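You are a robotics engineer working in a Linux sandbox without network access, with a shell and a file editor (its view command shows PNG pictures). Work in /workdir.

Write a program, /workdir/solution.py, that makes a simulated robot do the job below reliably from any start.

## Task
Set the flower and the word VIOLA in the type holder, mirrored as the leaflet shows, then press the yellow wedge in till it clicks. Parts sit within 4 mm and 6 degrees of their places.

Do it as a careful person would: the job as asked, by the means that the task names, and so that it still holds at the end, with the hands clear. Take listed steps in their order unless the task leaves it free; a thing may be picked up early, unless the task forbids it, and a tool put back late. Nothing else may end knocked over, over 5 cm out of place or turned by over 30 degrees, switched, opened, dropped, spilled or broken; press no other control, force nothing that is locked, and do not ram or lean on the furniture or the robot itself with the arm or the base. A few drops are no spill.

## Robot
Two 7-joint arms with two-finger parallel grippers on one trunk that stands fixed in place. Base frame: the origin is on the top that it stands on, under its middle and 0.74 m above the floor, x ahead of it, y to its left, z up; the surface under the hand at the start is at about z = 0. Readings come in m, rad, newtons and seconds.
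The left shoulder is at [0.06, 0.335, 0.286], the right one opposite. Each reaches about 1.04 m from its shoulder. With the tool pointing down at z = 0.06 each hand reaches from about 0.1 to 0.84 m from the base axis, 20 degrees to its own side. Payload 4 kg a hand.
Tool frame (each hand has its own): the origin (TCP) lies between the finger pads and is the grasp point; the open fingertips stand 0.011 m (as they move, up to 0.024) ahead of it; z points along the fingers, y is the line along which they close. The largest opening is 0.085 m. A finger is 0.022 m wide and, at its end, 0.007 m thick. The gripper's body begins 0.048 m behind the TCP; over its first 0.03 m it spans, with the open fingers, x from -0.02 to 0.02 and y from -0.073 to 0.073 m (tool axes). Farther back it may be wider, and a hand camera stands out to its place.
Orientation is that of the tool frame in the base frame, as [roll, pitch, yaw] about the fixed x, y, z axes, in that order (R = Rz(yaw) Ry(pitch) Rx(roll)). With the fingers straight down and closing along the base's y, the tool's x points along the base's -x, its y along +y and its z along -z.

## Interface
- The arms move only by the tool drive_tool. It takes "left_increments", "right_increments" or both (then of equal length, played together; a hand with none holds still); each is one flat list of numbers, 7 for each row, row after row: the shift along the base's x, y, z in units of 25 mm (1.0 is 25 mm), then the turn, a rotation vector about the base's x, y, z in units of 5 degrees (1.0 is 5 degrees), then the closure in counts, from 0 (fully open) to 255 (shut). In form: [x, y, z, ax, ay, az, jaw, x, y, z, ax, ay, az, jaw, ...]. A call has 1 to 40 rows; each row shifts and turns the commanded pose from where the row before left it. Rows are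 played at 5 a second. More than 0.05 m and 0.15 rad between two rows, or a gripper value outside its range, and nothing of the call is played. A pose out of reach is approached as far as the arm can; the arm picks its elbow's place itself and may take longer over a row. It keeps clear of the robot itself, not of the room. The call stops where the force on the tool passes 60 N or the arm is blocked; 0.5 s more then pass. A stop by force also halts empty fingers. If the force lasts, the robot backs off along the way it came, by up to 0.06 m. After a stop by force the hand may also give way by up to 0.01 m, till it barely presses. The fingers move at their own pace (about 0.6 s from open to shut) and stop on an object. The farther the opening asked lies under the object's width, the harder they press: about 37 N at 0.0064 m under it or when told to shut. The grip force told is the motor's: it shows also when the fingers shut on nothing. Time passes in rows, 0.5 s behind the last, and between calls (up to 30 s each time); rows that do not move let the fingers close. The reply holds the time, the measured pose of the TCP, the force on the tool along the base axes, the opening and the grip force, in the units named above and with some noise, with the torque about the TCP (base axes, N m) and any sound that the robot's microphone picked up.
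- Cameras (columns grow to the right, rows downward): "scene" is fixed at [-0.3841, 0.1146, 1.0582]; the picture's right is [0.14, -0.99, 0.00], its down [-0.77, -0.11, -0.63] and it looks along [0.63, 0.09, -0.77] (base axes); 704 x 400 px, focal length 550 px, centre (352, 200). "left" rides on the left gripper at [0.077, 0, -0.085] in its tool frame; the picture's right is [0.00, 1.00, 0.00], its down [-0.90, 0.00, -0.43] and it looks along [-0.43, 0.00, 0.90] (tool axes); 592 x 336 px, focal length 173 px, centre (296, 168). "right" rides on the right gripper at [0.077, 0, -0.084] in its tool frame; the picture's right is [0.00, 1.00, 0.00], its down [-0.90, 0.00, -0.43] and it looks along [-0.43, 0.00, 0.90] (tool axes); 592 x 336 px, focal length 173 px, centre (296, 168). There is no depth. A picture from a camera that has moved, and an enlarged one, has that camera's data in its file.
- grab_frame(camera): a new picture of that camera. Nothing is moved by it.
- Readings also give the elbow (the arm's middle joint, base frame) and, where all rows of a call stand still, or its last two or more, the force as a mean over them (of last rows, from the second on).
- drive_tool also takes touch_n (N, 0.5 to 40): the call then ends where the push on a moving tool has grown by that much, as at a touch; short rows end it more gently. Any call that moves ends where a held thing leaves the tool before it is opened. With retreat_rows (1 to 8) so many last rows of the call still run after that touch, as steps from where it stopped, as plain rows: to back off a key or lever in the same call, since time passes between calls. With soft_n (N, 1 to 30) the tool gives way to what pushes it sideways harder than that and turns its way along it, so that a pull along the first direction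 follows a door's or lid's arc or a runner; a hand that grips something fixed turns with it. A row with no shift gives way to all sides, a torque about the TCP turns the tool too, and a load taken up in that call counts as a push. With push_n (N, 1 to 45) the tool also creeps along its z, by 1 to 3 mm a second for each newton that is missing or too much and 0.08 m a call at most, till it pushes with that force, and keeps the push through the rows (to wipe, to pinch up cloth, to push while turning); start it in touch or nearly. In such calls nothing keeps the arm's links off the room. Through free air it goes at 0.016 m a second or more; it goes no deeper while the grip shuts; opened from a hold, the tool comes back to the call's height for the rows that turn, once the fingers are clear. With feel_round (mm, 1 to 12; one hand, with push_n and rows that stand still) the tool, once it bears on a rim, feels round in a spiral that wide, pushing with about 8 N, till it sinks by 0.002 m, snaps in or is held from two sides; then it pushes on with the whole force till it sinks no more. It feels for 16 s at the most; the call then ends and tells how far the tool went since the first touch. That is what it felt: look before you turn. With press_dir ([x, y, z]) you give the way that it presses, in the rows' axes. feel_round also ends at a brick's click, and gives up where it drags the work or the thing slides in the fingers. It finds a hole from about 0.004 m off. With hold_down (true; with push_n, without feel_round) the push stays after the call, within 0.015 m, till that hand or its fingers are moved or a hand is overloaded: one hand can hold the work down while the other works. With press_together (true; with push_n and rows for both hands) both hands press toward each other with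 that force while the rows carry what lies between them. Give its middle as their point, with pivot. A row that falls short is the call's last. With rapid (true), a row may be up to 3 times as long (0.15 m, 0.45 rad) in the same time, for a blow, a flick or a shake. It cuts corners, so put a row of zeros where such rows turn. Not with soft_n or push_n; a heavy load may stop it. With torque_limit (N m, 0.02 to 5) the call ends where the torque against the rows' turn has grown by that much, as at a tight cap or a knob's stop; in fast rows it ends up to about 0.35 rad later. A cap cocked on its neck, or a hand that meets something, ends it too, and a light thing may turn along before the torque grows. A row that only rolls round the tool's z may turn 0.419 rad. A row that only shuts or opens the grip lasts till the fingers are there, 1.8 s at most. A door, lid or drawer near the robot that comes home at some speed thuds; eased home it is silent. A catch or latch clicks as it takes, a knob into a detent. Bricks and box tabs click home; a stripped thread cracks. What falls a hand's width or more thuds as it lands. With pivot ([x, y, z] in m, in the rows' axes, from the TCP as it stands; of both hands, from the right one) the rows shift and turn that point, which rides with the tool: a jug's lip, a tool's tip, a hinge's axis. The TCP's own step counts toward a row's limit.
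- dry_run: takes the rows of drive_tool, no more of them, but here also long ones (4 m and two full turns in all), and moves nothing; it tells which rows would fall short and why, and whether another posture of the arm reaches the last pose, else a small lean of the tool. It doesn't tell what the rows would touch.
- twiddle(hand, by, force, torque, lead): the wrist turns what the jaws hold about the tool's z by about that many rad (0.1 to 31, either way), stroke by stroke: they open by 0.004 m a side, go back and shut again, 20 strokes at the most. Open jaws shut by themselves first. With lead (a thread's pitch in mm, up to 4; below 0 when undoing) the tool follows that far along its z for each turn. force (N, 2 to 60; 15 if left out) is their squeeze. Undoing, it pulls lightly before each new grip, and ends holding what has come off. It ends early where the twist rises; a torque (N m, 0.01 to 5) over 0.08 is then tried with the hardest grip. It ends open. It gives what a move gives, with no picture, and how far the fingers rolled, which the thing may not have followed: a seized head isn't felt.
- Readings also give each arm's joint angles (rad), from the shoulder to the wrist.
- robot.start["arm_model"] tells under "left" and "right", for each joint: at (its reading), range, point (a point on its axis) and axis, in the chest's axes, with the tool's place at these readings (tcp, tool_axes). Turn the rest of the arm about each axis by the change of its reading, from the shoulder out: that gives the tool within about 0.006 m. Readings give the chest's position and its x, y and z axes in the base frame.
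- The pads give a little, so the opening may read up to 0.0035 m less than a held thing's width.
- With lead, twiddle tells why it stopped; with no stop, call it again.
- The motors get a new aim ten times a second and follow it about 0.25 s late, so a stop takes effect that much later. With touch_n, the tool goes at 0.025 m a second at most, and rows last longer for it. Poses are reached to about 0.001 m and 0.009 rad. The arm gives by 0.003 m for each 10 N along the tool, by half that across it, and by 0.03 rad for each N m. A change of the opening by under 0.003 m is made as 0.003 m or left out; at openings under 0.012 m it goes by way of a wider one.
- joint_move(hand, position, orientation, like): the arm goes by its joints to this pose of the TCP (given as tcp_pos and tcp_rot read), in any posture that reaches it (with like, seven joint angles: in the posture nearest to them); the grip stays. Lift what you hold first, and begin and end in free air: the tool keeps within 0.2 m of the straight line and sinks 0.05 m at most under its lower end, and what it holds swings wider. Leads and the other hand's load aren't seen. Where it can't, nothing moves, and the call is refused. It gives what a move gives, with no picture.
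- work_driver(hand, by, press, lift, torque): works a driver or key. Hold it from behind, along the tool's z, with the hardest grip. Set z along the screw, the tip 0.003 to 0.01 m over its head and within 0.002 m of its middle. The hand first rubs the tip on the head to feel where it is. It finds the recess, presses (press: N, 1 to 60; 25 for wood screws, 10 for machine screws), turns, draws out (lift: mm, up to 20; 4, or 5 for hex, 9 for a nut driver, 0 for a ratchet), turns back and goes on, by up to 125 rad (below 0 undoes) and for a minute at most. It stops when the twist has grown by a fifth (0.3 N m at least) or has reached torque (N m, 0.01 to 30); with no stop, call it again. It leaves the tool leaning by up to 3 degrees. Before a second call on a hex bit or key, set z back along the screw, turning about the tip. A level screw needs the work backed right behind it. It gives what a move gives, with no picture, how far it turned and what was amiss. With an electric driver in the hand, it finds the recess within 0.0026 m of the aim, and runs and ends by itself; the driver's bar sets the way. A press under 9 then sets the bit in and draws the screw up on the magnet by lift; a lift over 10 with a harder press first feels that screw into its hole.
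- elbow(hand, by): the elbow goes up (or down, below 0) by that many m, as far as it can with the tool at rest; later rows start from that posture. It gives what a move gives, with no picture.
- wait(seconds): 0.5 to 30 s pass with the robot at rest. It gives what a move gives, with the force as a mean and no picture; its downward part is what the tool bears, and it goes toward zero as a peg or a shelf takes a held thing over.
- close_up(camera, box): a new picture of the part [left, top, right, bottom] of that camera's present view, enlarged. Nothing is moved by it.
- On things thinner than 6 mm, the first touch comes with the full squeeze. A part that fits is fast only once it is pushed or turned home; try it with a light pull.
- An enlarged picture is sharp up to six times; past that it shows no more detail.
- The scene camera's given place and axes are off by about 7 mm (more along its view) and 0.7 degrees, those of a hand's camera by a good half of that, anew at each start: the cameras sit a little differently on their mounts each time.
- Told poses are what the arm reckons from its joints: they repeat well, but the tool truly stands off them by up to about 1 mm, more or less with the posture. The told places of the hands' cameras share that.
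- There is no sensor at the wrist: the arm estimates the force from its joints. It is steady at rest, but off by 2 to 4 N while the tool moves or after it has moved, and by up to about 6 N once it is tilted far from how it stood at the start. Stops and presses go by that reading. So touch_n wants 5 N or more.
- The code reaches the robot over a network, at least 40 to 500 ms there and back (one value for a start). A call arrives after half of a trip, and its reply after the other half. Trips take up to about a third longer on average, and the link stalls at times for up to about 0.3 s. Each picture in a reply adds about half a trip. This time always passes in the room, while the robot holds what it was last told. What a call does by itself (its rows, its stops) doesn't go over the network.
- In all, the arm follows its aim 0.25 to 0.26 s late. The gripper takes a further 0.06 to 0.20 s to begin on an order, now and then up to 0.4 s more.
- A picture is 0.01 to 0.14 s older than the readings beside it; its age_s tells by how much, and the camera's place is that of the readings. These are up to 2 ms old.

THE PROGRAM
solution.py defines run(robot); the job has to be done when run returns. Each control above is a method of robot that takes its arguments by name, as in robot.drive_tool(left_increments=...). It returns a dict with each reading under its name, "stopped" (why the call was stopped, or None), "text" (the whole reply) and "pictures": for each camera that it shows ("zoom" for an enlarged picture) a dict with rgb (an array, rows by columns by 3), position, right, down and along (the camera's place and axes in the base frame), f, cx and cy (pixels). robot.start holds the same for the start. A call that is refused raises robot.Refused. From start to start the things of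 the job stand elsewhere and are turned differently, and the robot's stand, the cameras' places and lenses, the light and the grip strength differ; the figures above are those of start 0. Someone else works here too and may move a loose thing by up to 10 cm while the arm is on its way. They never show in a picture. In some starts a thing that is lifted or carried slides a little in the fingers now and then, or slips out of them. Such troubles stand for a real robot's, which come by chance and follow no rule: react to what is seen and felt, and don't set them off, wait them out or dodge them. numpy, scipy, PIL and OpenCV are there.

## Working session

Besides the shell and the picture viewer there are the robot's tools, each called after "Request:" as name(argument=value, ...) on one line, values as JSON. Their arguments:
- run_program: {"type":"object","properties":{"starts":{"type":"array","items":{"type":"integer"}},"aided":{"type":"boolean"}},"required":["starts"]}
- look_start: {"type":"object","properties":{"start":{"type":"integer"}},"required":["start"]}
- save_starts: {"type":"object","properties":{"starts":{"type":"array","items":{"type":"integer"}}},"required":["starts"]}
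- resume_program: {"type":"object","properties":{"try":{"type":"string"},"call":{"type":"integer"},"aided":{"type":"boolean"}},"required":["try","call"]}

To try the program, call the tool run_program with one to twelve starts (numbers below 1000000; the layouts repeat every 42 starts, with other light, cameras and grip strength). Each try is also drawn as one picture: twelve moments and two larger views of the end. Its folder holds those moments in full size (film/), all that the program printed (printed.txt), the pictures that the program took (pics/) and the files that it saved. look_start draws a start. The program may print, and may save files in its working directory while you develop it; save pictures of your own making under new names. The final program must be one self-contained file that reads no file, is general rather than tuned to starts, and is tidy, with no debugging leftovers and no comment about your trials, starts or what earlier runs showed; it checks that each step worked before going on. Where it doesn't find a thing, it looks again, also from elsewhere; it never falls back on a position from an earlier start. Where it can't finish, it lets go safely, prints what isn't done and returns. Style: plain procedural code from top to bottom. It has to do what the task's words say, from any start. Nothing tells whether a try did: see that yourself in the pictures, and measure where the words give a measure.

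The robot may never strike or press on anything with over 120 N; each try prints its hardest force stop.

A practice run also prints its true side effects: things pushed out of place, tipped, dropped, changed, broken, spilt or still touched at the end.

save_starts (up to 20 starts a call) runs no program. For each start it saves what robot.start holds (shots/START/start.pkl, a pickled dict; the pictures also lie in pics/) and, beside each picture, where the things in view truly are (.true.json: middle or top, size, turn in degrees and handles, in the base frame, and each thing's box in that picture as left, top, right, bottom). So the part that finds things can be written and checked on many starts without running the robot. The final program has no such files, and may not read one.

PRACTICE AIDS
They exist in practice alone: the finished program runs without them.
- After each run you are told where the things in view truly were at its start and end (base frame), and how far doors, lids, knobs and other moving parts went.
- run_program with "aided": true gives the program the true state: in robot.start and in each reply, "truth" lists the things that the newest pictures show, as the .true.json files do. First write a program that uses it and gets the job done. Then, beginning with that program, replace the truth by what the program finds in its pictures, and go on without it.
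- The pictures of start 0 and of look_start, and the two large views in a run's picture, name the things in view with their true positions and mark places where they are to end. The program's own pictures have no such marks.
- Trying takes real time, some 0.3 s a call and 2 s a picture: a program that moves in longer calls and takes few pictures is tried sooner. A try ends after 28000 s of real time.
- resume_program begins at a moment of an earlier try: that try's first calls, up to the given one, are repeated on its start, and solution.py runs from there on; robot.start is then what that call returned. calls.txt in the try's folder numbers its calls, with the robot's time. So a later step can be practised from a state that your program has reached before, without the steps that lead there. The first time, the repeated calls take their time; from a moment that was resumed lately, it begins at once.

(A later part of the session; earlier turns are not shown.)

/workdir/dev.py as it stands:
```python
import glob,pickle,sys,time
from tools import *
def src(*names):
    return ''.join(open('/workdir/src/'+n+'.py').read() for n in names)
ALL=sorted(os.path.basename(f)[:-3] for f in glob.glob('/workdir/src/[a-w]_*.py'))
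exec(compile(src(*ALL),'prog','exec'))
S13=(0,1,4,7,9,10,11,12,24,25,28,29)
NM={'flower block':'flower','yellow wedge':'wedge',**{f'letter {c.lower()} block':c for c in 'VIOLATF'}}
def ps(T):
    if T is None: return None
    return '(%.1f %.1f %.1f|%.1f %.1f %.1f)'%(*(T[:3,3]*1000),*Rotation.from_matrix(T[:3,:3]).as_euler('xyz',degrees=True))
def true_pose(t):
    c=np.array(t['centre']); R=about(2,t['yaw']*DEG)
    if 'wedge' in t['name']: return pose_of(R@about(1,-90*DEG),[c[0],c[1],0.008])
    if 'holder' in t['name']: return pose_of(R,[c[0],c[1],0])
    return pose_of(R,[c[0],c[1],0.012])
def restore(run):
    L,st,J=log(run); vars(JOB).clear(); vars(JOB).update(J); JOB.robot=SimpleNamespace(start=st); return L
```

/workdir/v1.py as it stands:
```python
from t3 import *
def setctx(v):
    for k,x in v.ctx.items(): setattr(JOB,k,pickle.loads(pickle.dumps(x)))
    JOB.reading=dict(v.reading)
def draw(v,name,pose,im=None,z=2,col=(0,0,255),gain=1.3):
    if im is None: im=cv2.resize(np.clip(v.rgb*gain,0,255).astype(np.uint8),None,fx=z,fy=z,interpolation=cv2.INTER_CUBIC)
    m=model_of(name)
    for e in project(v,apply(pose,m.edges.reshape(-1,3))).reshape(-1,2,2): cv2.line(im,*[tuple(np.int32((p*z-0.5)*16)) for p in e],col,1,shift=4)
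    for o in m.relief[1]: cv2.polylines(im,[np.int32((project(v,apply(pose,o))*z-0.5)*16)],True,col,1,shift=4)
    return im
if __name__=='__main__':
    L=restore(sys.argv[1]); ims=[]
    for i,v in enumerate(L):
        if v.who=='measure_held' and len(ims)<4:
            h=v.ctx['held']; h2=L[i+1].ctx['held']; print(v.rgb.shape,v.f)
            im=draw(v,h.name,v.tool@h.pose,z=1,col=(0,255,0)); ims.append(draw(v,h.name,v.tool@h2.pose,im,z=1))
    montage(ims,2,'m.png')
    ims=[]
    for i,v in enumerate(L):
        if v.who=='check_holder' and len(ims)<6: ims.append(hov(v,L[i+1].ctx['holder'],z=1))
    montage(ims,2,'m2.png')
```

```bash
cd /workdir && cat src/f_holder.py src/g_search.py src/h_plan.py
```

```text
# ---------------------------------------------------------------- finding the holder

def holder_solids(margin=0.0):
    """The holder's plate and its four walls."""
    boxes = [((0, 0, 7.5), (99, 35, 7.5)), ((0, 19.5, 21), (79, 4, 5.5)), ((0, -19.5, 21), (79, 4, 5.5)),
             ((73.5, 0, 21), (5.5, 15, 5.5)), ((-73.5, 0, 21), (5.5, 15, 5.5))]
    return [] if JOB.holder is None else [
        solid(JOB.holder @ pose_of(position=np.array(middle) * MM), np.array(half) * MM, margin) for middle, half in boxes]


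def holder_edges():
    """The edges of the holder's walls, brass stop and plate: along it (x from, x to, y, z) and across it (x, y, z)."""
    along = [(-100, 100, 23.6, 26.7), (-100, 100, 25, 16), (-85, 85, 15.7, 27), (-85, 85, 14.3, 16), (68, 79.3, 14.6, 27),
             (-125, 125, 35.3, 15.8), (-125, 125, 35.5, 1.9)]
    across = [(68.3, 17, 27), (79.1, 17, 27), (-68.8, 17, 27), (-79.7, 26, 27), (99.1, 42, 15.8), (-99.1, 42, 15.8)]
    return np.concatenate([pieces((start, side * y, z), (end, side * y, z), int((end - start) / 18) + 1)
                           for start, end, y, z in along for side in (-1, 1)]
                          + [pieces((x, -y, z), (x, y, z), 4) for x, y, z in across]) * MM


def fit_holder(view, shift, turns, least=0):
    """Lay the holder on a picture, up to this shift and by one of these turns from where it was; tells whether it fits.

    Spots on the brass stop, the white dot and the letters already set give the rough place; at least
    so many have to show their colour. The edges give the exact place.
    """
    def shown(points):
        return in_sight(view, apply(JOB.holder, points) + 0.5 * MM * UP, holder_solids() + in_hand)

    start, seen, light = JOB.holder, materials(view), view.rgb.min(2)
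    in_hand, covered = [], np.zeros(seen.shape, np.uint8)
    if JOB.held:
        in_hand = [part_solid(JOB.held.name, view.tool @ JOB.held.pose)]
        covered = cv2.dilate(sketch(covered, view, JOB.held.name, view.tool @ JOB.held.pose), disc(3))
    size, steps = pixel_size(view, start[:3, 3]), np.arange(-shift, shift + 0.1 * MM, 1 * MM)
    trials = start @ pose_of(about(2, turns)[:, None], grid(steps, steps, [0]).reshape(-1, 3)).reshape(-1, 4, 4)
    marks = [(grid((70, 77), (-12, 0, 12), [RIM / MM]).reshape(-1, 3) * MM, np.isin(seen, WARM)),
             (grid((87, 91), (-2, 2), [17]).reshape(-1, 3) * MM, light > 1.5 * np.median(light))]
    marks += [(apply(pose, model_of(name).strokes), seen == RED) for name, pose in JOB.set.items() if FACES[name]]
    marks = [(points[shown(points)], mask & (covered == 0)) for points, mask in marks]
    hits = sum(sample(mask, project(view, apply(trials, points))).sum(1) for points, mask in marks)
    due = sum(sample(covered == 0, project(view, apply(start, points))).sum() for points, _ in marks)
    likely = trials[hits > hits.max() - 1.5]
    JOB.holder = likely[len(likely) // 2]
    edges = np.concatenate([holder_edges()] + [apply(pose, model_of(name).edges) for name, pose in JOB.set.items()])
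    edges = edges[shown(edges.mean(1))]
    rough = best_on_edges(view, edges, likely, max(0.8 * MM / size, 1))
    pose, share = fit_edges(view, edges, rough, np.array([2, 2, 0, 0, 0, 20]) * MM, 1.5 * MM / size)
    JOB.share = share, hits.max(), due
    fits = share > 0.35 and hits.max() >= max(least, due / 2 - 2)
    JOB.holder = pose if fits else start
    return fits


def find_holder(view):
    """Seek the holder in a wide picture as a dark bar on the table, then measure it in an enlarged one."""
    step = 5 * MM
    spots = grid(np.arange(-0.1, 0.8, step), np.arange(-0.8, 0.8, step), [FLOOR])[:, :, 0]
    pixels = project(view, spots)
    on_table = sample(materials(view) == TABLE, pixels) * (on_map(JOB.to_tall, spots) > 0)
    light = np.log(sample(view.rgb[..., 1], pixels) + 6)
    around = cv2.GaussianBlur(light * on_table, (0, 0), 10) / (cv2.GaussianBlur(on_table, (0, 0), 10) + 1e-3)
    dark = np.float32(np.clip(around - light, -0.4, 0.4) * on_table)
    offsets, yaws = grid(*[np.arange(-24, 25) * step] * 2, [0])[:, :, 0], np.arange(0, 180, 4) * DEG
    scores = np.array([cv2.filter2D(dark, -1, np.float32((np.abs(offsets @ about(2, yaw)) < (0.1, 0.036, 1)).all(2)))
                       for yaw in yaws])
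    which, row, column = np.unravel_index(scores.argmax(), scores.shape)
    before, JOB.holder = JOB.holder, pose_of(about(2, yaws[which]), spots[row, column] * [1, 1, 0])
    close = look_at(view.hand, JOB.holder[:3, 3], 0.42)
    turns = np.arange(-8, 9, 2) * DEG
    if fit_holder(close, 28 * MM, np.r_[turns, turns + np.pi], 5.5) and fit_holder(close, 2 * MM, turns / 8):
        return True
    JOB.holder = before
    return False
# ---------------------------------------------------------------- finding the parts

def resting_turns():
    """The ways to lie on the table: upright, on each of the four sides, upside down."""
    return [np.eye(3), about(1, -90 * DEG), about(0, 90 * DEG), about(0, np.pi), about(1, 90 * DEG), about(0, -90 * DEG)]


def strangers(view):
    """Where a picture shows wood or yellow that no known part accounts for: (point, whether yellow)."""
    size = view.pose[2, 3] / view.f
    seen = materials(view)
    known = cv2.dilate(sketch_known(np.zeros(seen.shape, np.uint8), view), disc(int(4 * MM / size) + 1))
    rest = cv2.morphologyEx(np.uint8(np.isin(seen, WARM) & (known == 0)), cv2.MORPH_OPEN, disc(int(3 * MM / size)))
    _, labels, stats, middles = cv2.connectedComponentsWithStats(rest)
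    beside_table = np.unique(labels[cv2.dilate(bare_table(view), disc(int(5 * MM / size) + 3)) > 0])
    found = []
    for label in sorted(beside_table[beside_table > 0], key=lambda label: -stats[label, cv2.CC_STAT_AREA]):
        blob = labels == label
        depth = cv2.distanceTransform(np.uint8(blob), cv2.DIST_L2, 3)
        core = np.argwhere(depth >= 0.7 * depth.max())[:, ::-1]
        pixel = core[np.linalg.norm(core - middles[label], axis=1).argmin()] + 0.5
        point = on_plane(view, pixel, 13 * MM * UP)
        slant = abs(between(view.pose, pose_of(position=point))[2, 3]) / np.linalg.norm(point - view.pose[:3, 3])
        area = blob.sum() * pixel_size(view, point) ** 2 * slant / MM ** 2
        if 120 < area < 5000 and pixel_size(view, point) > 0 and on_map(JOB.to_edge, point) > 0.02 and on_map(JOB.to_tall, point) > 0:
            found.append((point, np.mean(seen[blob] == YELLOW) > 0.4))
    return found


def support_under(point):
    """The height of what a part at this point rests on."""
    x, y, _ = np.abs(apply(np.linalg.inv(JOB.holder), point)[0]) / MM
    return FLOOR if x < 62 and y < 5 else RIM if x < 80 and y < 24 else FLOOR if x < 100 and y < 35 else 0


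def identify(view, point, yellow):
    """Note which part lies at a point of a close picture, if any does."""
    blocks, turns = [name for name in WIDTHS if name not in JOB.set], resting_turns()
    rounds = [[('wedge', turn) for turn in turns[:4]]] if yellow else [
        [(name, turns[0]) for name in blocks], [(name, turn) for name in blocks if name not in JOB.places for turn in turns[1:]]]
    supports = {support_under(on_plane(view, project(view, point), (height + 13 * MM) * UP) + shift)
                for height in (0, RIM) for shift in grid(*[(-8 * MM, 0, 8 * MM)] * 2, [0]).reshape(-1, 3)}
    for kinds in filter(None, rounds):
        fits = [(*recognise(view, point, kinds, support), support) for support in supports]
        fits = [fit for fit in fits if support_under(fit[2][:3, 3]) == fit[3]]
        if fits:
            _, name, pose, _ = max(fits, key=lambda fit: fit[0])
            nearer_twin = apart(JOB.holder, JOB.places.get(name, pose))[0] < apart(JOB.holder, pose)[0] - 0.15
            if agreement(view, name, pose) > (0.7 if yellow else 0.55) and not nearer_twin:
                JOB.places[name] = pose
                return True
    return False


def identify_round(view, middle, radius):
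    """Note all unknown parts that a close picture shows round a point."""
    tried = []
    for _ in range(8):
        fresh = [(point, yellow) for point, yellow in strangers(view) if np.linalg.norm(point - middle) < radius
                 and all(np.linalg.norm(point - old) > 8 * MM for old in tried)]
        if not fresh:
            return
        tried.append(fresh[0][0])
        identify(view, *fresh[0])


def scan(view, wanted=lambda point: True):
    """Look closely at each thing in a wide picture that is not yet accounted for."""
    for point, _ in strangers(view):
        if wanted(point) and apart(JOB.holder, pose_of(position=point))[0] < 0.7:
            identify_round(look_at(view.hand, point, 0.14), point, 0.04)


def lookouts():
    """Take the hands to one lookout after the other, and give a wide picture from each."""
    for posture, hand in product(LOOKOUTS, HANDS):
        if park(other_hand(hand)) and travel(hand, posture):
            yield look(hand)


def survey():
    """Calibrate the cameras, map the room, and find the holder and the parts."""
    for hand in HANDS:
        rise(hand, 0.36)
    views = []
    for hand in HANDS + HANDS:
        park(hand)
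    for hand in HANDS:
        calibrated = calibrate(hand)
        views.append(look(hand))
        if not travel(hand, LOOKOUTS[0]) or not (calibrated or calibrate(hand)):
            raise Trouble(f'the {hand} camera cannot be calibrated')
        views.append(look(hand))
        learn_tint(views[-1])
    map_room(views)
    views = views[1::2]
    if not any(find_holder(view) for view in views) and not any(find_holder(view) for view in lookouts()):
        raise Trouble('the type holder is not to be seen')
    for view in views:
        if apart(view.tool, tool_pose(view.hand))[0] < 0.01:
            scan(view, lambda point: view.hand == 'right' or point[1] > 0)


def search(name, hand):
    """Find a part whose place is not known: from where the hand is, then from the lookouts."""
    if name not in JOB.places and hand:
        scan(look(hand))
    views = lookouts()
    while name not in JOB.places:
        view = next(views, None)
        if view is None:
            raise Trouble(f'the {name} is not to be seen')
        scan(view)
# ---------------------------------------------------------------- planning a move

def slot_of(name):
    """Where a part is to end, in the holder's frame; the wedge goes into the middle of what is left."""
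    face = STOP - sum(2 * HALF[other][0] for other in LINE[:LINE.index(name)])
    return pose_of(position=((face - STOP) / 2 if name == 'wedge' else face - HALF[name][0], 0, FLOOR + HALF[name][2]))


def twins(name, pose):
    """The poses that look the same as this one."""
    return [pose, pose @ pose_of(about(2, np.pi))] if name in REVERSIBLE else [pose]


def turns_needed(pose):
    """How many quarter turns a part is from standing upright."""
    return round(1 - pose[2, 2])


@lru_cache(maxsize=None)
def grips_of(name):
    """The ways to hold a part, each with the tool's pose in the part's frame.

    The pads stay clear of any face that the part may rest on. In a grip that is to set the part,
    they also stay above the holder's walls and off the neighbour.
    """
    half, grips = HALF[name], []
    for across, angle, flip in product((1, 0), np.arange(0, 360, 10) * DEG, (0, np.pi)):
        rotation = about(2, (1 - across) * np.pi / 2) @ about(1, angle) @ about(2, flip)
        tip, (sin, _, cos) = 6 * MM * rotation[:, 2], rotation[:, 2] * [1, 1, -1]
        for down in np.vstack([np.eye(3), -np.eye(3)]):
            if down @ rotation[:, 2] > np.cos(51 * DEG):
                tip -= down * max(tip @ down + PAD * abs(down @ rotation[:, 0]) + 2 * MM - abs(down @ half), 0)
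        sets = across == 1 and cos > np.cos(31 * DEG)
        if sets:
            overhang = PAD * cos + 11.5 * MM * max(-sin, 0) / cos
            tip = np.array([0 if name == LINE[0] else min(half[0] - 1 * MM - overhang, 0), 0, 12.5 * MM + PAD * abs(sin) - half[2]])
        pose = pose_of(rotation, tip - TIP * rotation[:, 2])
        pad = apply(pose, grid(np.arange(-10.5, 11), [0], np.arange(-10, 23)).reshape(-1, 3) * MM)
        area = (np.abs(pad) < half).all(1).sum()
        if area > 35:
            grips.append(SimpleNamespace(pose=pose, width=2 * half[across], sets=sets, cost=max(130 - area, 0) / 80))
    return grips


def suits(grip, pose):
    """Whether a grip comes from above, with level jaws and the camera clear of the table, when the part lies so."""
    camera_side, sideways, upward = pose[2, :3] @ grip.pose[:3, :3]
    return abs(sideways) < 0.1 and -upward > np.cos((53 if camera_side > 0 else 43) * DEG)


def obstacles(name):
    return [part_solid(*part) for part in known_parts() if part[0] != name] + holder_solids(-1.5 * MM)


def finger_room(name, tool, gap):
    """How near the gripper comes to other things on its way straight down to a pose."""
    balls = tool_balls(gap)
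    centres = apply(tool, balls[:, :3]) + np.arange(0, 0.04, 0.006)[:, None, None] * UP
    return (gaps_to(obstacles(name), centres) - balls[:, 3]).min()


def stance(hand, name, pose, grip):
    """The postures, with their costs, from which a hand can come straight down on a part; or None."""
    low, gap = pose @ grip.pose, grip.width + PLAY
    if any(hand == who and np.less(apart(low, where), (0.012, 5 * DEG)).all() for who, where in JOB.barred):
        return None
    room = finger_room(name, low, gap)
    high = postures(hand, shifted(low, HOVER * UP)) if room > 1.5 * MM else []
    if len(high) == 0:
        return None
    down, there = settle(hand, settle(hand, high, shifted(low, HOVER / 2 * UP))[0], low)
    both = np.vstack([high, down])
    slack = joint_room(hand, both).reshape(2, -1).min(0)
    free = clearance(hand, both, gap, -1, JOB.parked[other_hand(hand)]).reshape(2, -1).min(0)
    good = there & (slack > 0.06) & (free > 0) & (np.abs(down - high).max(1) < 0.6)
    lean = np.arccos(np.clip(-low[2, 2], -1, 1)) * (1.5 if low[2, 0] < 0 else 1)
    shoulder, elbow = link_frames(hand, down)[:, (1, 3), 2, 3].T
    costs = (4 * np.maximum(0.3 - slack, 0) + 30 * np.maximum(0.03 - free, 0) - 2 * (elbow - shoulder - 0.42)
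             + lean + grip.cost + 150 * max(6 * MM - room, 0) * (not (grip.sets and pose[2, 3] > 0.025)))
    return SimpleNamespace(hand=hand, grip=grip, pose=pose, joints=high[good], costs=costs[good]) if good.any() else None


def link(pick, drop):
    """The cheapest move made of a stance to take a part and one to put it down."""
    costs = ((pick.costs + 0.1 * np.abs(pick.joints - joints_of(pick.hand)).sum(1))[:, None] + drop.costs
             + 0.15 * np.abs(pick.joints[:, None] - drop.joints).sum(2))
    i, j = np.unravel_index(costs.argmin(), costs.shape)
    return SimpleNamespace(hand=pick.hand, grip=pick.grip, start=pick.pose, goal=drop.pose, first=pick.joints[i],
                           second=drop.joints[j], cost=costs[i, j], sets=False)


def picks(name, pose, wanted):
    """The stances for taking a part, with the hands and grips that are wanted."""
    for hand, grip, twin in product(HANDS, grips_of(name), twins(name, pose)):
        if (grip.sets or twin is pose) and suits(grip, twin) and wanted(hand, grip):
            yield from filter(None, [stance(hand, name, twin, grip)])


def righter_rests(grip, pose):
    return [turn for turn in resting_turns() if turns_needed(turn) < turns_needed(pose) and suits(grip, turn)]


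def free_spots(name, near):
    """Spots of bare table with room all round, the handiest first."""
    spots = grid(np.arange(0.2, 0.61, 0.05), np.arange(-0.5, 0.51, 0.05), [0]).reshape(-1, 3)
    room = np.min([gaps_to(obstacles(name), spots), on_map(JOB.to_thing, spots) + 0.03, on_map(JOB.to_tall, spots) - 0.05,
                   on_map(JOB.to_edge, spots)], 0)
    detour = np.linalg.norm(spots - near, axis=1) + np.linalg.norm(spots - JOB.holder[:3, 3], axis=1)
    return spots[room > 0.07][np.argsort((detour + 2 * np.abs(spots[:, 0] - 0.38))[room > 0.07])]


def drops(name, pick, rests, spot):
    """The moves that take a part to a spot of the table, resting in one of the given ways."""
    for rest, yaw in product(rests, np.arange(0, 360, 30) * DEG):
        pose = pose_of(about(2, yaw) @ rest, spot + height_of(name, rest) * UP)
        drop = stance(pick.hand, name, pose, pick.grip)
        if drop:
            yield link(pick, drop)


def plan(name):
    """The next move of a part: to its slot if that can be done, else to a spot from where it can go on."""
    def useful(pose):
        if turns_needed(pose):
            return picks(name, pose, lambda hand, grip: righter_rests(grip, pose))
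        return picks(name, pose, lambda hand, grip: seats.get((hand, id(grip))))

    start, slot = JOB.places[name], JOB.holder @ slot_of(name)
    seats = {(hand, id(grip)): stance(hand, name, slot, grip) for hand in HANDS for grip in grips_of(name) if grip.sets}
    if not any(seats.values()):
        raise Trouble(f'the place of the {name} is out of reach')
    ways = list(useful(start))
    if ways and not turns_needed(start):
        move = min((link(pick, seats[pick.hand, id(pick.grip)]) for pick in ways), key=lambda move: move.cost)
        move.sets = True
        return move
    for ways in (ways, picks(name, start, lambda hand, grip: True)):
        ways, options = sorted(ways, key=lambda pick: pick.costs.min())[:6], []
        for spot in free_spots(name, start[:3, 3])[:30:2]:
            moves = [move for pick in ways for move in drops(name, pick, righter_rests(pick.grip, start) or [
                turn for turn in resting_turns() if turn[2] @ pick.pose[2, :3] > 0.9], spot)]
            for move in sorted(moves, key=lambda move: move.cost)[:12]:
                options += [(move.cost + pick.costs.min() + (0 if turns_needed(move.goal) else seats[pick.hand, id(pick.grip)].costs.min()), move)
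                            for pick in useful(move.goal)]
            if len({id(move) for _, move in options}) > 12:
                break
        if options:
            return min(options, key=lambda option: option[0])[1]
    raise Trouble(f'the {name} is out of reach')
```

```bash
cd /workdir && cat src/i_work.py src/z_dev.py; cat lg.sh; cat v5.py; cat sm.py
```

```text
# ---------------------------------------------------------------- handling the parts

def holding():
    """Whether the part is still between the fingers."""
    return JOB.held is not None and abs(gap_of(JOB.held.hand) - JOB.held.grip.width) < 5 * MM


def approach(hand, posture, low):
    """Take a hand to its posture over a pose; where it cannot get there and down, that pose is barred to it."""
    if park(other_hand(hand)) and travel(hand, posture) and in_reach(hand, low):
        return True
    if JOB.held is None or holding():
        JOB.barred.append((hand, low))
    return False


def look_again(hand, name):
    """Measure a part and its neighbours anew from close by; tells whether the part is still there."""
    middle = JOB.places.pop(name)[:3, 3]
    near = {other: JOB.places.pop(other) for other, pose in list(JOB.places.items()) if np.linalg.norm(pose[:3, 3] - middle) < 0.065}
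    identify_round(look_at(hand, middle, 0.17), middle, 0.07)
    JOB.places = {**near, **JOB.places}
    return name in JOB.places


def take(name, move):
    """Pick a part up as planned, unless it lies otherwise than was thought."""
    hand, gap = move.hand, move.grip.width + PLAY
    set_jaws(hand, gap)
    if not approach(hand, move.first, move.start @ move.grip.pose) or not look_again(hand, name):
        return False
    pose = min(twins(name, JOB.places[name]), key=lambda twin: apart(twin, move.start)[1])
    low = pose @ move.grip.pose
    if np.greater(apart(pose, move.start), (0.012, 10 * DEG)).any() or finger_room(name, low, gap) < 1 * MM:
        return False
    drive(hand, shifted(low, 0.032 * UP))
    if drive(hand, low, 5 * MM, touch_n=7) < 3 * MM:
        set_jaws(hand, 0)
        JOB.held = SimpleNamespace(hand=hand, name=name, grip=move.grip, pose=np.linalg.inv(move.grip.pose))
    if holding():
        del JOB.places[name]
    else:
        JOB.held = None
        set_jaws(hand, gap)
    rise(hand, low[2, 3] + HOVER)
    return holding()


def measure_held():
    """See how the held part sits between the pads, since it may have slid or turned."""
    held = JOB.held
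    taken = tool_pose(held.hand) @ np.linalg.inv(held.grip.pose)
    view = look_at(held.hand, taken[:3, 3], 0.085)
    aside, down, turn = grid(np.arange(-6, 6.1, 0.5) * MM, np.arange(-4, 14.1, 0.5) * MM, np.arange(-24, 25, 3) * DEG).reshape(-1, 3).T
    hinge = view.tool[:3, 1]
    trials = pose_of(Rotation.from_rotvec(np.outer(turn, hinge)).as_matrix() @ taken[:3, :3],
                     taken[:3, 3] + np.outer(aside, np.cross(hinge, UP)) - np.outer(down, UP))
    handicaps = np.abs(aside) / (1.2 * MM) + np.abs(down) / (3 * MM) + np.abs(turn) / (5 * DEG)
    best = best_on_edges(view, visible_edges(view, held.name, taken), trials, 0.4 * MM / pixel_size(view, taken[:3, 3]), handicaps)
    held.pose = between(view.tool, best)
    JOB.share = agreement(view, held.name, best), between(taken, best)


def lower(goal):
    """Bring the held part straight down to a pose until it bears on something; tells how far above the pose it is."""
    hand, low = JOB.held.hand, goal @ np.linalg.inv(JOB.held.pose)
    drive(hand, shifted(low, 0.034 * UP))
    if holding():
        drive(hand, shifted(low, -9 * MM * UP), 3 * MM, touch_n=6)
    return tool_pose(hand)[2, 3] - low[2, 3]


def release():
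    """Open the jaws a little and lift the hand clear."""
    hand = JOB.held.hand
    set_jaws(hand, JOB.held.grip.width + PLAY)
    JOB.held = None
    rise(hand, tool_pose(hand)[2, 3] + HOVER)


def set_down(move):
    """Put the held part on the table as planned; tells whether that was done."""
    name = JOB.held.name
    if not approach(move.hand, move.second, move.goal @ move.grip.pose) or not holding():
        return False
    measure_held()
    height = lower(move.goal)
    if holding() and height < 6 * MM:
        release()
        JOB.places[name] = move.goal
        return True
    JOB.barred.append((move.hand, move.goal @ move.grip.pose))
    rise(move.hand, (move.goal @ move.grip.pose)[2, 3] + HOVER)
    return False


def put_aside():
    """Put the held part on any free spot of the table."""
    hand, name, grip = JOB.held.hand, JOB.held.name, JOB.held.grip
    here = SimpleNamespace(hand=hand, grip=grip, pose=None, joints=joints_of(hand)[None], costs=np.zeros(1))
    rests = sorted((turn for turn in resting_turns() if suits(grip, turn)), key=lambda turn: turn[2] @ grip.pose[:3, 2])[:1]
    for spot in free_spots(name, tool_pose(hand)[:3, 3])[:24:3]:
        move = min(drops(name, here, rests, spot), key=lambda move: move.cost, default=None)
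        if not holding() or (move and set_down(move)):
            return


def check_holder(hand):
    """Measure the holder anew from above it; tells whether it is where it was."""
    return fit_holder(look(hand, (120, 25, 472, 225)), 6 * MM, np.arange(-2, 3) * DEG)


def seat(move):
    """Lower the held part into the channel and slide it up to its neighbour; tells whether it was left there."""
    hand, name, slot = move.hand, JOB.held.name, slot_of(JOB.held.name)
    if not approach(hand, move.second, move.goal @ move.grip.pose):
        return False
    face = min([STOP] + [pose[0, 3] - HALF[other][0] for other, pose in JOB.set.items()])
    entry = (face - STOP) / 2 if name == 'wedge' else min(face - HALF[name][0], slot[0, 3]) - STANDOFF
    for sideways in (0, 0, 1.5 * MM, -1.5 * MM):
        if not holding():
            return False
        measure_held()
        if not check_holder(hand):
            JOB.doubt = True
            return False
        tips = apply(np.linalg.inv(JOB.held.pose), np.array([(-PAD, 0, TIP), (PAD, 0, TIP)]))
        if tips[:, 2].min() + HALF[name][2] < 8 * MM or (JOB.set and tips[:, 0].max() > HALF[name][0] + 3 * MM):
            return False
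        JOB.clicked = False
        height = lower(JOB.holder @ shifted(slot, (entry - slot[0, 3], sideways, 0)))
        if holding() and height < (8 * MM if name == 'wedge' else 5.5 * MM):
            if name != 'wedge':
                drive(hand, shifted(tool_pose(hand), 0.7 * MM * UP))
                drive(hand, shifted(JOB.aims[hand], (slot[0, 3] - entry + STANDOFF) * JOB.holder[:3, 0]), 1 * MM, touch_n=6)
            release()
            JOB.places[name] = JOB.holder @ slot
            return True
        rise(hand, (move.goal @ move.grip.pose)[2, 3] + HOVER)
    return False


def misfit(name, pose):
    """How far a part in the holder's frame is off its slot, as a share of what is allowed."""
    return min(np.divide(apart(twin, slot_of(name)), (3 * MM, 4.5 * DEG)).max() for twin in twins(name, pose))


def measure_set(view, name):
    """The pose, in the holder's frame, of a part that should be in its slot; None if it is not."""
    slot = JOB.holder @ slot_of(name)
    guesses = [(name, slot @ pose_of(about(2, turn))) for turn in ([0] if name in REVERSIBLE else [0, np.pi])]
    best = matches(view, slot[:3, 3], guesses, 5 * MM, 0.4 * MM)[0][2]
    best[:3, 3] = on_plane(view, project(view, best[:3, 3]), slot[:3, 3])
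    pose, share = fit_part(view, name, best, np.array([2, 0.5, 0.5, 10, 10, 20]) * MM)
    JOB.share = share, agreement(view, name, pose), between(slot, pose)
    return between(JOB.holder, pose) if agreement(view, name, pose) > 0.45 and misfit(name, between(JOB.holder, pose)) < 1 else None


def set_part(name):
    """Move a part, and move it again as long as needed, till it is seen in its slot."""
    hand = None
    for _ in range(30):
        if JOB.doubt:
            if not any(find_holder(view) for view in lookouts()):
                raise Trouble('the type holder is not to be seen')
            JOB.doubt = False
        search(name, hand)
        move = plan(name)
        hand = move.hand
        if take(name, move) and (seat(move) if move.sets else set_down(move)) and move.sets:
            del JOB.places[name]
            pose = measure_set(look_at(hand, move.goal[:3, 3], 0.12), name)
            if pose is not None:
                JOB.set[name] = pose
                return hand
        if holding():
            put_aside()
        if holding():
            break
        JOB.held = None
    raise Trouble(f'the {name} could not be set')


def press_wedge(hand):
    """Press on the wedge with the shut fingers, harder each time, till it clicks."""
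    top = JOB.holder @ shifted(JOB.set['wedge'], HALF['wedge'][2] * UP)
    for force in (20, 28, 36, 40):
        set_jaws(hand, 0)
        rotation = JOB.aims[hand][:3, :3]
        lowest = TIP * rotation[:, 2] - PAD * np.clip(10 * rotation[2, 0], -1, 1) * rotation[:, 0]
        touch = pose_of(rotation, top[:3, 3] - 1 * MM * top[:3, 0] - lowest)
        drive(hand, shifted(touch, 0.01 * UP))
        drive(hand, shifted(touch, -0.025 * UP), 2 * MM, touch_n=force)
        rise(hand, touch[2, 3] + 0.02)
        if JOB.clicked:
            return
    raise Trouble('the wedge did not click')


def inspect():
    """Look at the finished line from above; gives the parts that are not seen in their slots."""
    wrong = list(LINE)
    for view in lookouts():
        close = look_at(view.hand, JOB.holder[:3, 3], 0.38)
        if fit_holder(close, 8 * MM, np.arange(-2, 3) * DEG):
            poses = JOB.set
            for name in list(wrong):
                JOB.set = {other: pose for other, pose in poses.items() if other != name}
                if measure_set(close, name) is not None:
                    wrong.remove(name)
            JOB.set = poses
            return wrong
    return wrong


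def let_go():
    """Put down whatever is still held and take both hands away."""
    if holding():
        put_aside()
    if holding():
        hand = JOB.held.hand
        drive(hand, shifted(JOB.aims[hand], -JOB.aims[hand][2, 3] * UP), 5 * MM, touch_n=6)
        release()
    for hand in HANDS + HANDS:
        park(hand)
    for hand in HANDS:
        set_jaws(hand, OPEN)


def run(robot):
    start = robot.start
    vars(JOB).update(robot=robot, reading=start, closure=dict.fromkeys(HANDS, 0), mounts=dict.fromkeys(HANDS, MOUNT), tints={},
                     arms={hand: read_arm(start['arm_model'][hand], start['chest position']) for hand in HANDS},
                     to_wall=np.ones(CELLS), to_tall=-np.ones(CELLS), back=np.zeros(3), holder=None, doubt=False, places={}, set={}, barred=[],
                     held=None, clicked=False)
    JOB.aims = {hand: tool_pose(hand) for hand in HANDS}
    JOB.parked = {hand: robot_solids(hand, PARK) for hand in HANDS}
    try:
        survey()
        for name in LINE:
            hand = set_part(name)
        press_wedge(hand)
        wrong = inspect()
        print('Not seen in place: ' + ', '.join(wrong) if wrong else 'The line is set and the wedge has clicked.')
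    except Trouble as trouble:
        print(f'Not done, because {trouble}. Still to set: {", ".join(name for name in LINE if name not in JOB.set) or "nothing"}.')
    let_go()

# ================= DEV ONLY
import pickle as _pk, time as _tm, warnings as _wn
_wn.simplefilter('ignore',UserWarning)
_LOG=[]; _OUT=None
_NM={'flower':'flower block','wedge':'yellow wedge','holder':'type holder',**{c:f'letter {c.lower()} block' for c in 'VIOLATF'}}
def dbg(*a):
    if _OUT: print('%6.1f'%JOB.reading['t'],*a,file=_OUT,flush=True)
def _wrap(name,show=None,pre=None):
    f=globals()[name]
    def g(*a,**k):
        if pre: dbg('>',name,pre(*a,**k))
        t=_tm.process_time(); r=f(*a,**k)
        if show:
            try: dbg(name,show(r,*a,**k),'cpu %.1f'%(_tm.process_time()-t) if _tm.process_time()-t>2 else '')
            except Exception as e: dbg(name,'dbgerr',repr(e))
        return r
    globals()[name]=g
def _ps(T):
    if T is None: return None
    return '(%.1f %.1f %.1f|%.1f %.1f %.1f)'%(*(T[:3,3]*1000),*Rotation.from_matrix(T[:3,:3]).as_euler('xyz',degrees=True))
def _pv(T):
    return '(%.1f %.1f %.1f|%.1f %.1f %.1f)'%(*(T[:3,3]*1000),*Rotation.from_matrix(T[:3,:3]).as_rotvec(degrees=True))
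def _tr(name,pose):
    t=_TR.get(_NM[name])
    if t is None or pose is None: return ''
    yaw=(np.degrees(np.arctan2(pose[1,1],pose[0,1]))-90-t['yaw']+90)%180-90
    return 'TE(%.1f %.1f|%.1f) z%.1f'%(*((pose[:2,3]-t['centre'][:2])*1000),yaw,t['centre'][2]*1000)
def _look(r,hand,box=None):
    r.truth=_TR.copy(); r.t=JOB.reading['t']; r.gap=gap_of(hand); r.name='%d%s'%(len(_LOG),hand[0]); r.reading={k:v for k,v in JOB.reading.items() if k.startswith(('left','right')) or k=='t'}
    r.ctx={k:_pk.loads(_pk.dumps(getattr(JOB,k,None))) for k in ('places','holder','set','held')}; r.who=_who(); _LOG.append(r); return r.name,r.who
def _who():
    import sys; f=sys._getframe(); n=[]
    while f: n.append(f.f_code.co_name); f=f.f_back
    return [x for x in n if x not in ('g','_who','_look','look','look_at')][0]
_TR={}
class _Rob:
    def __init__(s,r): s._r=r
    def __getattr__(s,n):
        f=getattr(s._r,n)
        if n in('start','Refused'): return f
        def g(**k):
            try: r=f(**k)
            except s._r.Refused as e: dbg('REFUSED',n,e); raise
            if 'truth' in r and r.get('pictures'): _TR.clear(); _TR.update({t['name']:t for t in r['truth']})
            ex=[l[:170] for l in r['text'].split('\n') if 'joints allow' not in l and 'times; it has' not in l and 'every row is' not in l and 'changed by as much' not in l and 'taken' not in l and l and not l.startswith(('left_','right_','t:','chest','truth'))]
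            if ex: dbg('   TEXT',n,ex)
            if n=='joint_move':
                dq=np.array(r[k['hand']+'_joint angles'])-k['like']
                if np.abs(dq).max()>0.15: dbg('   DQ',dq.round(2))
            return r
        return g
def _tilt(T): return round(np.degrees(np.arccos(min(1,-T[2,2])))*np.sign(T[2,0]))
def _sh(): return [_pv(x) if np.ndim(x)==2 else round(float(x),2) for x in JOB.share]
_wrap('look',_look)
_wrap('drive',lambda r,h,goal,*a,**k:(h[0],'z%.1f'%(goal[2,3]*1000),'err',((tool_pose(h)-goal)[:3,3]*1000).round(1).tolist(),'F',JOB.reading[h+'_contact_force'],'gap',gap_of(h),'STOP' if JOB.reading['stopped'] else '',k))
_wrap('set_jaws',lambda r,h,g:(h[0],round(g*1000,1),gap_of(h),JOB.reading[h+'_finger_force']))
_wrap('travel',lambda r,h,q:(h[0],r,q.round(2).tolist(),_ps(tool_pose(h))))
_wrap('route',lambda r,h,q:None if r is None else len(r))
_wrap('calibrate',lambda r,h:(h,r,_pv(between(MOUNT,JOB.mounts[h]))))
_wrap('plan',lambda m,n:(n,m.hand,'sets' if m.sets else 'STAGE',round(m.grip.width*1000),_tilt(m.start@m.grip.pose),_tilt(m.goal@m.grip.pose),_ps(m.start),_ps(m.goal),round(float(m.cost),1)))
_wrap('take',lambda r,n,m:(n,r))
_wrap('seat',lambda r,m:r)
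_wrap('set_down',lambda r,m:r)
_wrap('lower',lambda r,g:round(r*1000,1))
_wrap('measure_held',lambda r:(_sh(),_tr(JOB.held.name,tool_pose(JOB.held.hand)@JOB.held.pose)))
_wrap('fit_holder',lambda r,*a:(r,_sh(),_ps(JOB.holder),_tr('holder',JOB.holder)))
_wrap('measure_set',lambda r,v,n:(n,r is not None,_sh(),_tr(n,None if r is None else JOB.holder@r)))
_wrap('recognise',lambda r,v,p,k,s:(r[1],len(k),s,round(r[0]*1e6),round(float(agreement(v,r[1],r[2])),2),round(float(fit_part(v,r[1],r[2],np.zeros(6))[1]),2)))
_ident=identify
def identify(view,point,yellow):
    old=dict(JOB.places); r=_ident(view,point,yellow)
    dbg('identify',(point[:2]*1000).round().tolist(),yellow,r,[(n,_ps(p),round(float(agreement(view,n,p)),2),_tr(n,p)) for n,p in JOB.places.items() if old.get(n) is not p])
    return r
for _n in ('put_aside','inspect','let_go','press_wedge','search'): _wrap(_n,None,lambda *a:a)
_run=run
def run(robot):
    global _OUT
    _OUT=open('out.txt','w')
    try: _run(_Rob(robot))
    finally: dbg('END cpu',round(_tm.process_time())); _pk.dump((_LOG,robot.start,{k:v for k,v in vars(JOB).items() if k!='robot'}),open('log.pkl','wb'))
#!/bin/bash
# compact log: lg.sh run from to
awk -v a=${2:-0} -v b=${3:-99999} '$1+0>=a && $1+0<=b' /workdir/runs/$1/out.txt | grep -v -e 'route 1' -e set_jaws -e "look (" -e '> search' -e recognise | sed -e 's/np\.//g; s/float32//g; s/float64//g; s/'"'"'//g; s/True_/True/' | grep -v -E 'drive.*, , \{\}\)' | cut -c1-${W:-200}
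from v1 import *
L=restore(sys.argv[1]); a,b=map(float,sys.argv[2:4]); ims=[]
who=sys.argv[4].split(',') if len(sys.argv)>4 else None
for i,v in enumerate(L[:-1]):
    if a<=v.t<=b and (who is None or v.who in who):
        c=L[i+1].ctx; im=np.clip(v.rgb*1.3,0,255).astype(np.uint8)
        if v.who=='measure_held':
            im=draw(v,v.ctx['held'].name,v.tool@v.ctx['held'].pose,z=1,col=(0,255,0))
            if c['held'] is not None: im=draw(v,c['held'].name,v.tool@c['held'].pose,im,z=1)
        elif v.who in('check_holder','find_holder','inspect'): im=hov(v,c['holder'],z=1)
        else:
            for n,p in c['places'].items():
                if between(v.pose,p)[2,3]>0.04: im=draw(v,n,p,im,z=1)
        cv2.putText(im,'%s %s %.0f'%(v.name,v.who,v.t),(3,16),0,0.6,(255,255,0),2); ims.append(im)
print(len(ims)); montage(ims[:12],3,'m.png',0.75)
# short per-run summary
import sys,re,glob
for pat in sys.argv[1:]:
  for d in sorted(glob.glob(f'/workdir/runs/{pat}*'),key=lambda d:int(d.split('start')[1])):
    o=[]
    try: lines=open(d+'/out.txt').read().replace('np.','').split('\n')
    except FileNotFoundError: continue
    for l in lines:
        m=re.match(r"\s*([\d.]+) +(.*)",l)
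        if not m: continue
        t,l=m.groups()
        if l.startswith('plan'):
            a=re.match(r"plan \('(\w+)', '(\w)\w+', '(\w+)', (\d+), (-?\d+), (-?\d+)",l).groups()
            o.append(f"\n  {float(t):.0f}:{a[0][0]}" if not o or last!=a[0] else f" {float(t):.0f}:"); last=a[0]
            o.append(f"[{a[1]}{'' if a[3]=='28' else 'x'} {a[4]}"+('' if a[2]=='sets' else '>'+a[5])+']')
        elif 'left the tool' in l: o.append(' SLIP')
        elif l.startswith('take') and 'False' in l: o.append(' notake')
        elif l.startswith('lower'): o.append(' h'+l.split()[1])
        elif l.startswith('seat') and 'False' in l: o.append(' noseat')
        elif l.startswith('set_down') and 'False' in l: o.append(' nodown')
        elif l.startswith('fit_holder (False'): o.append(' NOFIT')
        elif l.startswith('measure_set'):
            a=re.search(r"'\((\S+) (\S+) (\S+)\|",l)
            o.append((' ok' if ', True' in l else ' MISFIT')+(f'({a[1]})' if a else ''))
        elif l.startswith('measure_held'):
            a=re.search(r"'\((\S+) (\S+) (\S+)\|(\S+) (\S+) (\S+)\)",l); v=[float(x) for x in a.groups()]
            if max(map(abs,v[:3]))>2 or max(map(abs,v[3:]))>4: o.append(f' slid({v[0]},{v[2]},{v[4]:.0f})')
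        elif 'REFUSED' in l: o.append(' REFUSED')
        elif l.startswith('travel') and 'False' in l: o.append(' notravel')
        elif 'DQ' in l and o and 'SLIP' not in o[-1]: o.append(' DQ')
        elif l.startswith('> ') and 'search' not in l: o.append(' >'+l.split()[1])
        elif 'TEXT' in l: o.append(' {'+l[l.index('['):][:50]+'}')
        elif l.startswith('END'): o.append(f' END t{t} cpu{l.split()[-1]}')
    s=''.join(o)
    s=re.sub(r"\n  \d+:(\w)\[(\w) (-?\d+)\] h(\S+) ok\((\S+)\)(?=\n)",r" \1\2\3:\4/\5",s)
    print(d.split('/')[-1],s)
```

```bash
cd /workdir && python sm.py 017_start7; W=190 ./lg.sh 017_start7 162 330 | head -120
```

```text
017_start7  fl20:-0.1/0.1
  69:V[l -10] slid(-0.0,-3.0,0) h-0.5 ok(0.2) Il-10:-0.3/0.4 Ol20:-0.3/-0.5
  162:L[l 30] h-0.4 MISFIT(3.7) notravel 213:[l 30] h-1.1 MISFIT(5.0) notravel notravel 306:[l 30] DQ h-0.4 MISFIT(4.8) notravel 368:[lx -40>50] notake 378:[rx 0>0] notake 392:[rx -40>50] notake 400:[rx -40>50] h6.0 nodown >put_aside REFUSED notravel nodown h-0.9 443:[rx -40>50] notake notravel notravel >let_go END t518.9 cpu42
 164.6 travel (l, True, [-0.9, 0.45, -0.47, 2.31, -0.4, 0.72, 2.39], (306.5 323.8 118.2|179.8 -29.9 -92.4)) 
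 164.6 identify [302.0, 320.0] False True [(L, (302.3 319.1 11.8|-0.0 0.0 85.4), 0.93, TE(-0.7 -1.9|-0.6) z13.0)]
 168.9 drive (l, z38.1, err, [-0.2, -0.5, -0.0], F, [2.7, -1.6, -0.5], gap, 0.0369, , {touch_n: 7}) 
 171.7 take (L, True) 
 171.7 travel (r, True, [0.0, -0.3, 0.0, 1.2, 0.0, 1.7, 0.0], (341.8 -328.6 617.9|179.9 -30.9 0.0)) 
 173.8 travel (l, True, [-1.05, 0.44, -0.48, 2.21, 0.04, 1.03, 2.77], (211.8 407.8 133.8|179.9 -30.3 -128.8)) 
 173.8 measure_held ([0.95, (0.5 -0.0 -0.5|-0.0 -0.0 -0.0)], TE(-1.0 -0.3|-0.8) z109.0) 
 173.8 fit_holder (True, [0.57, 0.0, 0.0], (219.6 417.3 0.0|-0.0 0.0 51.8), TE(-3.4 -3.7|0.8) z14.0) 
 179.6 drive (l, z45.8, err, [0.2, -0.0, 8.6], F, [0.9, -0.2, 1.7], gap, 0.0279, STOP, {touch_n: 6}) 
 179.6 lower -0.4 
 183.8 drive (l, z55.1, err, [-1.0, -0.7, -0.2], F, [0.2, -5.5, 0.6], gap, 0.0279, , {touch_n: 6}) 
 186.8 seat True 
 186.8 measure_set (L, False, [0.77, 0.92, (3.7 -0.1 0.3|-0.0 -2.9 -0.5)], ) 
 186.8 travel (r, True, [0.0, -0.3, 0.0, 1.2, 0.0, 1.7, 0.0], (341.8 -328.6 617.9|179.9 -30.9 0.0)) 
 197.3 travel (l, True, [0.0, -0.1, 0.0, 1.35, 0.0, 1.9, 0.0], (313.6 328.5 493.9|-179.8 0.6 -0.2)) 
 199.7 travel (l, True, [0.0, -0.3, 0.0, 1.2, 0.0, 1.7, 0.0], (341.6 328.5 618.8|-180.0 -31.1 0.0)) 
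 199.7 route None 
 199.7 travel (r, False, [0.0, -0.1, 0.0, 1.35, 0.0, 1.9, 0.0], (341.7 -328.6 617.9|-180.0 -30.9 0.0)) 
 199.7 travel (r, True, [0.0, -0.3, 0.0, 1.2, 0.0, 1.7, 0.0], (341.7 -328.6 617.9|-180.0 -30.9 0.0)) 
 202.5 travel (l, True, [0.7, -0.1, 0.0, 1.7, 0.0, 1.7, 0.0], (230.0 184.6 389.2|-179.8 9.2 -39.9)) 
 205.4 travel (l, True, [0.0, -0.3, 0.0, 1.2, 0.0, 1.7, 0.0], (341.0 328.5 618.6|179.8 -31.1 0.1)) 
 208.0 travel (r, True, [0.7, -0.1, 0.0, 1.7, 0.0, 1.7, 0.0], (229.9 -185.2 389.3|179.9 9.0 40.0)) 
 210.9 travel (r, True, [0.0, -0.3, 0.0, 1.2, 0.0, 1.7, 0.0], (341.0 -329.5 618.6|179.9 -30.9 0.1)) 
 213.1 travel (l, True, [-0.5, -0.2, 0.0, 1.7, 0.0, 1.8, 0.0], (219.2 415.8 414.3|179.9 9.2 28.8)) 
 213.1 identify [273.0, 484.0] True False []
 213.1 identify [204.0, 399.0] False True [(L, (212.4 407.6 27.8|0.0 -0.0 51.8), 0.79, TE(1.4 1.6|0.8) z29.0)]
 213.1 plan (L, left, sets, 28, 30, 30, (212.4 407.6 27.8|0.0 -0.0 51.8), (207.5 402.0 28.0|-0.0 0.0 51.8), 2.9) 
 213.1 travel (r, True, [0.0, -0.3, 0.0, 1.2, 0.0, 1.7, 0.0], (341.2 -329.2 618.1|179.8 -30.8 0.2)) 
 225.5 travel (l, True, [-1.05, 0.45, -0.48, 2.2, 0.04, 1.03, 2.77], (214.5 410.0 134.3|180.0 -29.7 -128.2)) 
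 225.5 identify [207.0, 402.0] False True [(L, (209.2 404.8 27.8|0.0 0.0 51.3), 0.85, TE(-1.8 -1.2|0.3) z29.0)]
 230.2 drive (l, z54.1, err, [-0.5, 0.1, 0.1], F, [1.7, 0.0, 0.9], gap, 0.0369, , {touch_n: 7}) 
 233.2 take (L, True) 
 233.2 travel (r, True, [0.0, -0.3, 0.0, 1.2, 0.0, 1.7, 0.0], (341.4 -329.1 618.1|179.8 -30.8 0.2)) 
 233.2 travel (l, True, [-1.06, 0.44, -0.49, 2.23, 0.03, 1.02, 2.77], (210.9 407.0 134.0|179.9 -29.8 -128.6)) 
 233.2 measure_held ([0.95, (1.0 -0.0 -1.0|0.0 0.0 0.0)], TE(-1.4 -0.5|0.5) z109.0) 
 233.2 fit_holder (True, [0.67, 0.0, 0.0], (215.6 411.0 0.0|-0.0 0.0 50.4), TE(-7.4 -10.0|-0.6) z14.0) 
 239.1 drive (l, z46.4, err, [0.1, -0.2, 7.9], F, [1.2, -1.2, 2.4], gap, 0.0279, STOP, {touch_n: 6}) 
 239.1 lower -1.1 
 243.4 drive (l, z55.0, err, [-0.6, -0.2, 0.2], F, [0.0, -1.5, 0.6], gap, 0.0279, , {touch_n: 6}) 
 246.2 seat True 
 246.2 measure_set (L, False, [0.81, 0.89, (5.0 0.7 0.0|-0.1 -3.4 -0.5)], ) 
 246.2 travel (r, True, [0.0, -0.3, 0.0, 1.2, 0.0, 1.7, 0.0], (341.4 -329.1 618.1|179.8 -30.8 0.2)) 
 256.5 travel (l, True, [0.0, -0.1, 0.0, 1.35, 0.0, 1.9, 0.0], (313.1 328.6 494.5|-179.9 0.4 0.0)) 
 256.5 identify [270.0, 484.0] True False []
 260.0 travel (l, True, [0.0, -0.3, 0.0, 1.2, 0.0, 1.7, 0.0], (341.4 329.1 618.1|-179.8 -30.9 0.0)) 
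 260.0 route None 
 260.0 travel (r, False, [0.0, -0.1, 0.0, 1.35, 0.0, 1.9, 0.0], (341.3 -329.0 618.1|179.8 -30.8 0.2)) 
 260.0 travel (r, True, [0.0, -0.3, 0.0, 1.2, 0.0, 1.7, 0.0], (341.3 -329.0 618.1|179.8 -30.8 0.2)) 
 262.8 travel (l, True, [0.7, -0.1, 0.0, 1.7, 0.0, 1.7, 0.0], (229.7 184.7 389.6|-179.9 8.9 -40.0)) 
 265.7 travel (l, True, [0.0, -0.3, 0.0, 1.2, 0.0, 1.7, 0.0], (341.1 329.0 618.5|179.8 -31.0 0.2)) 
 268.3 travel (r, True, [0.7, -0.1, 0.0, 1.7, 0.0, 1.7, 0.0], (230.2 -185.3 389.1|180.0 9.1 40.0)) 
 271.2 travel (r, True, [0.0, -0.3, 0.0, 1.2, 0.0, 1.7, 0.0], (340.9 -329.2 617.8|-179.7 -30.8 0.0)) 
 273.4 travel (l, True, [-0.5, -0.2, 0.0, 1.7, 0.0, 1.8, 0.0], (219.6 415.8 413.9|-179.8 9.1 28.8)) 
 273.4 identify [271.0, 481.0] True False []
 277.0 travel (l, True, [0.0, -0.3, 0.0, 1.2, 0.0, 1.7, 0.0], (340.8 328.4 618.7|-179.8 -30.8 0.0)) 
 277.0 route None 
 277.0 travel (r, False, [-0.5, -0.2, 0.0, 1.7, 0.0, 1.8, 0.0], (340.9 -329.1 617.6|-179.8 -30.7 0.1)) 
 277.0 travel (r, True, [0.0, -0.3, 0.0, 1.2, 0.0, 1.7, 0.0], (340.9 -329.1 617.6|-179.8 -30.7 0.1)) 
 282.4 travel (l, True, [0.5, 0.1, 0.0, 1.6, 0.0, 2.0, 1.5], (226.0 237.7 401.6|148.1 2.4 -115.1)) 
 288.2 travel (l, True, [0.0, -0.3, 0.0, 1.2, 0.0, 1.7, 0.0], (341.2 328.5 618.1|-179.8 -31.0 -0.2)) 
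 288.2 route 2 
 294.4 travel (r, True, [0.5, 0.1, 0.0, 1.6, 0.0, 2.0, 1.5], (225.7 -237.7 401.3|-147.9 2.1 115.3)) 
 294.4 route 2 
 300.8 travel (r, True, [0.0, -0.3, 0.0, 1.2, 0.0, 1.7, 0.0], (341.0 -329.0 617.9|-179.9 -31.3 -0.3)) 
 305.9 travel (l, True, [0.3, -0.2, 0.0, 1.9, 0.0, 1.6, -1.5], (230.6 275.3 352.0|-171.0 0.6 69.0)) 
 305.9 identify [270.0, 486.0] True False []
 305.9 identify [201.0, 401.0] False True [(L, (207.7 403.7 27.7|0.0 0.0 50.2), 0.79, TE(-0.3 2.7|0.2) z29.0)]
 305.9 plan (L, left, sets, 28, 30, 30, (207.7 403.7 27.7|0.0 0.0 50.2), (203.2 396.0 28.0|-0.0 0.0 50.4), 3.2) 
 305.9 travel (r, True, [0.0, -0.3, 0.0, 1.2, 0.0, 1.7, 0.0], (341.1 -328.8 617.7|180.0 -31.3 -0.1)) 
 305.9    DQ [ 0.25 -0.01  0.25  0.01 -0.   -0.    0.  ]
 323.8 travel (l, True, [-1.04, 0.44, -0.48, 2.22, 0.05, 1.03, 2.78], (209.2 405.9 134.4|-179.8 -30.0 -130.0)) 
 323.8 identify [203.0, 396.0] False True [(L, (205.7 399.2 27.8|0.0 0.0 50.3), 0.9, TE(-2.3 -1.8|0.3) z29.0)]
 328.2 drive (l, z54.1, err, [-0.6, -0.1, -0.0], F, [0.2, -0.3, 0.5], gap, 0.0369, , {touch_n: 7}) 
```

```bash
cd /workdir && OMP_NUM_THREADS=1 python v5.py 017_start7 100 250 check_holder,set_part; cat v3.py; cat v1.py
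```

```text
9
from v1 import *
import dev
ims=[]
for run in sys.argv[1:]:
    L=restore(run); o=[]
    for i,v in enumerate(L):
        if v.who=='check_holder':
            setctx(v); tp=true_pose(v.truth['type holder']); JOB.holder=tp@twist(np.r_[np.random.uniform(-.004,.004,2),0,0,0,0.01])
            JOB.set={n:slot_of(n) for n in JOB.set}; JOB.places={}
            dev.look=lambda *a:v; t=time.time()
            r=check_holder(v.hand); d=between(tp,JOB.holder)
            o.append('%s%s %.1f,%.1f,%.1f s%.2f'%(JOB.held.name[0],v.hand[0],d[0,3]*1000,d[1,3]*1000,np.degrees(d[1,0]),JOB.share[0]))
    print(run,' | '.join(o))
from t3 import *
def setctx(v):
    for k,x in v.ctx.items(): setattr(JOB,k,pickle.loads(pickle.dumps(x)))
    JOB.reading=dict(v.reading)
def draw(v,name,pose,im=None,z=2,col=(0,0,255),gain=1.3):
    if im is None: im=cv2.resize(np.clip(v.rgb*gain,0,255).astype(np.uint8),None,fx=z,fy=z,interpolation=cv2.INTER_CUBIC)
    m=model_of(name)
    for e in project(v,apply(pose,m.edges.reshape(-1,3))).reshape(-1,2,2): cv2.line(im,*[tuple(np.int32((p*z-0.5)*16)) for p in e],col,1,shift=4)
    for o in m.relief[1]: cv2.polylines(im,[np.int32((project(v,apply(pose,o))*z-0.5)*16)],True,col,1,shift=4)
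    return im
if __name__=='__main__':
    L=restore(sys.argv[1]); ims=[]
    for i,v in enumerate(L):
        if v.who=='measure_held' and len(ims)<4:
            h=v.ctx['held']; h2=L[i+1].ctx['held']; print(v.rgb.shape,v.f)
            im=draw(v,h.name,v.tool@h.pose,z=1,col=(0,255,0)); ims.append(draw(v,h.name,v.tool@h2.pose,im,z=1))
    montage(ims,2,'m.png')
    ims=[]
    for i,v in enumerate(L):
        if v.who=='check_holder' and len(ims)<6: ims.append(hov(v,L[i+1].ctx['holder'],z=1))
    montage(ims,2,'m2.png')
```

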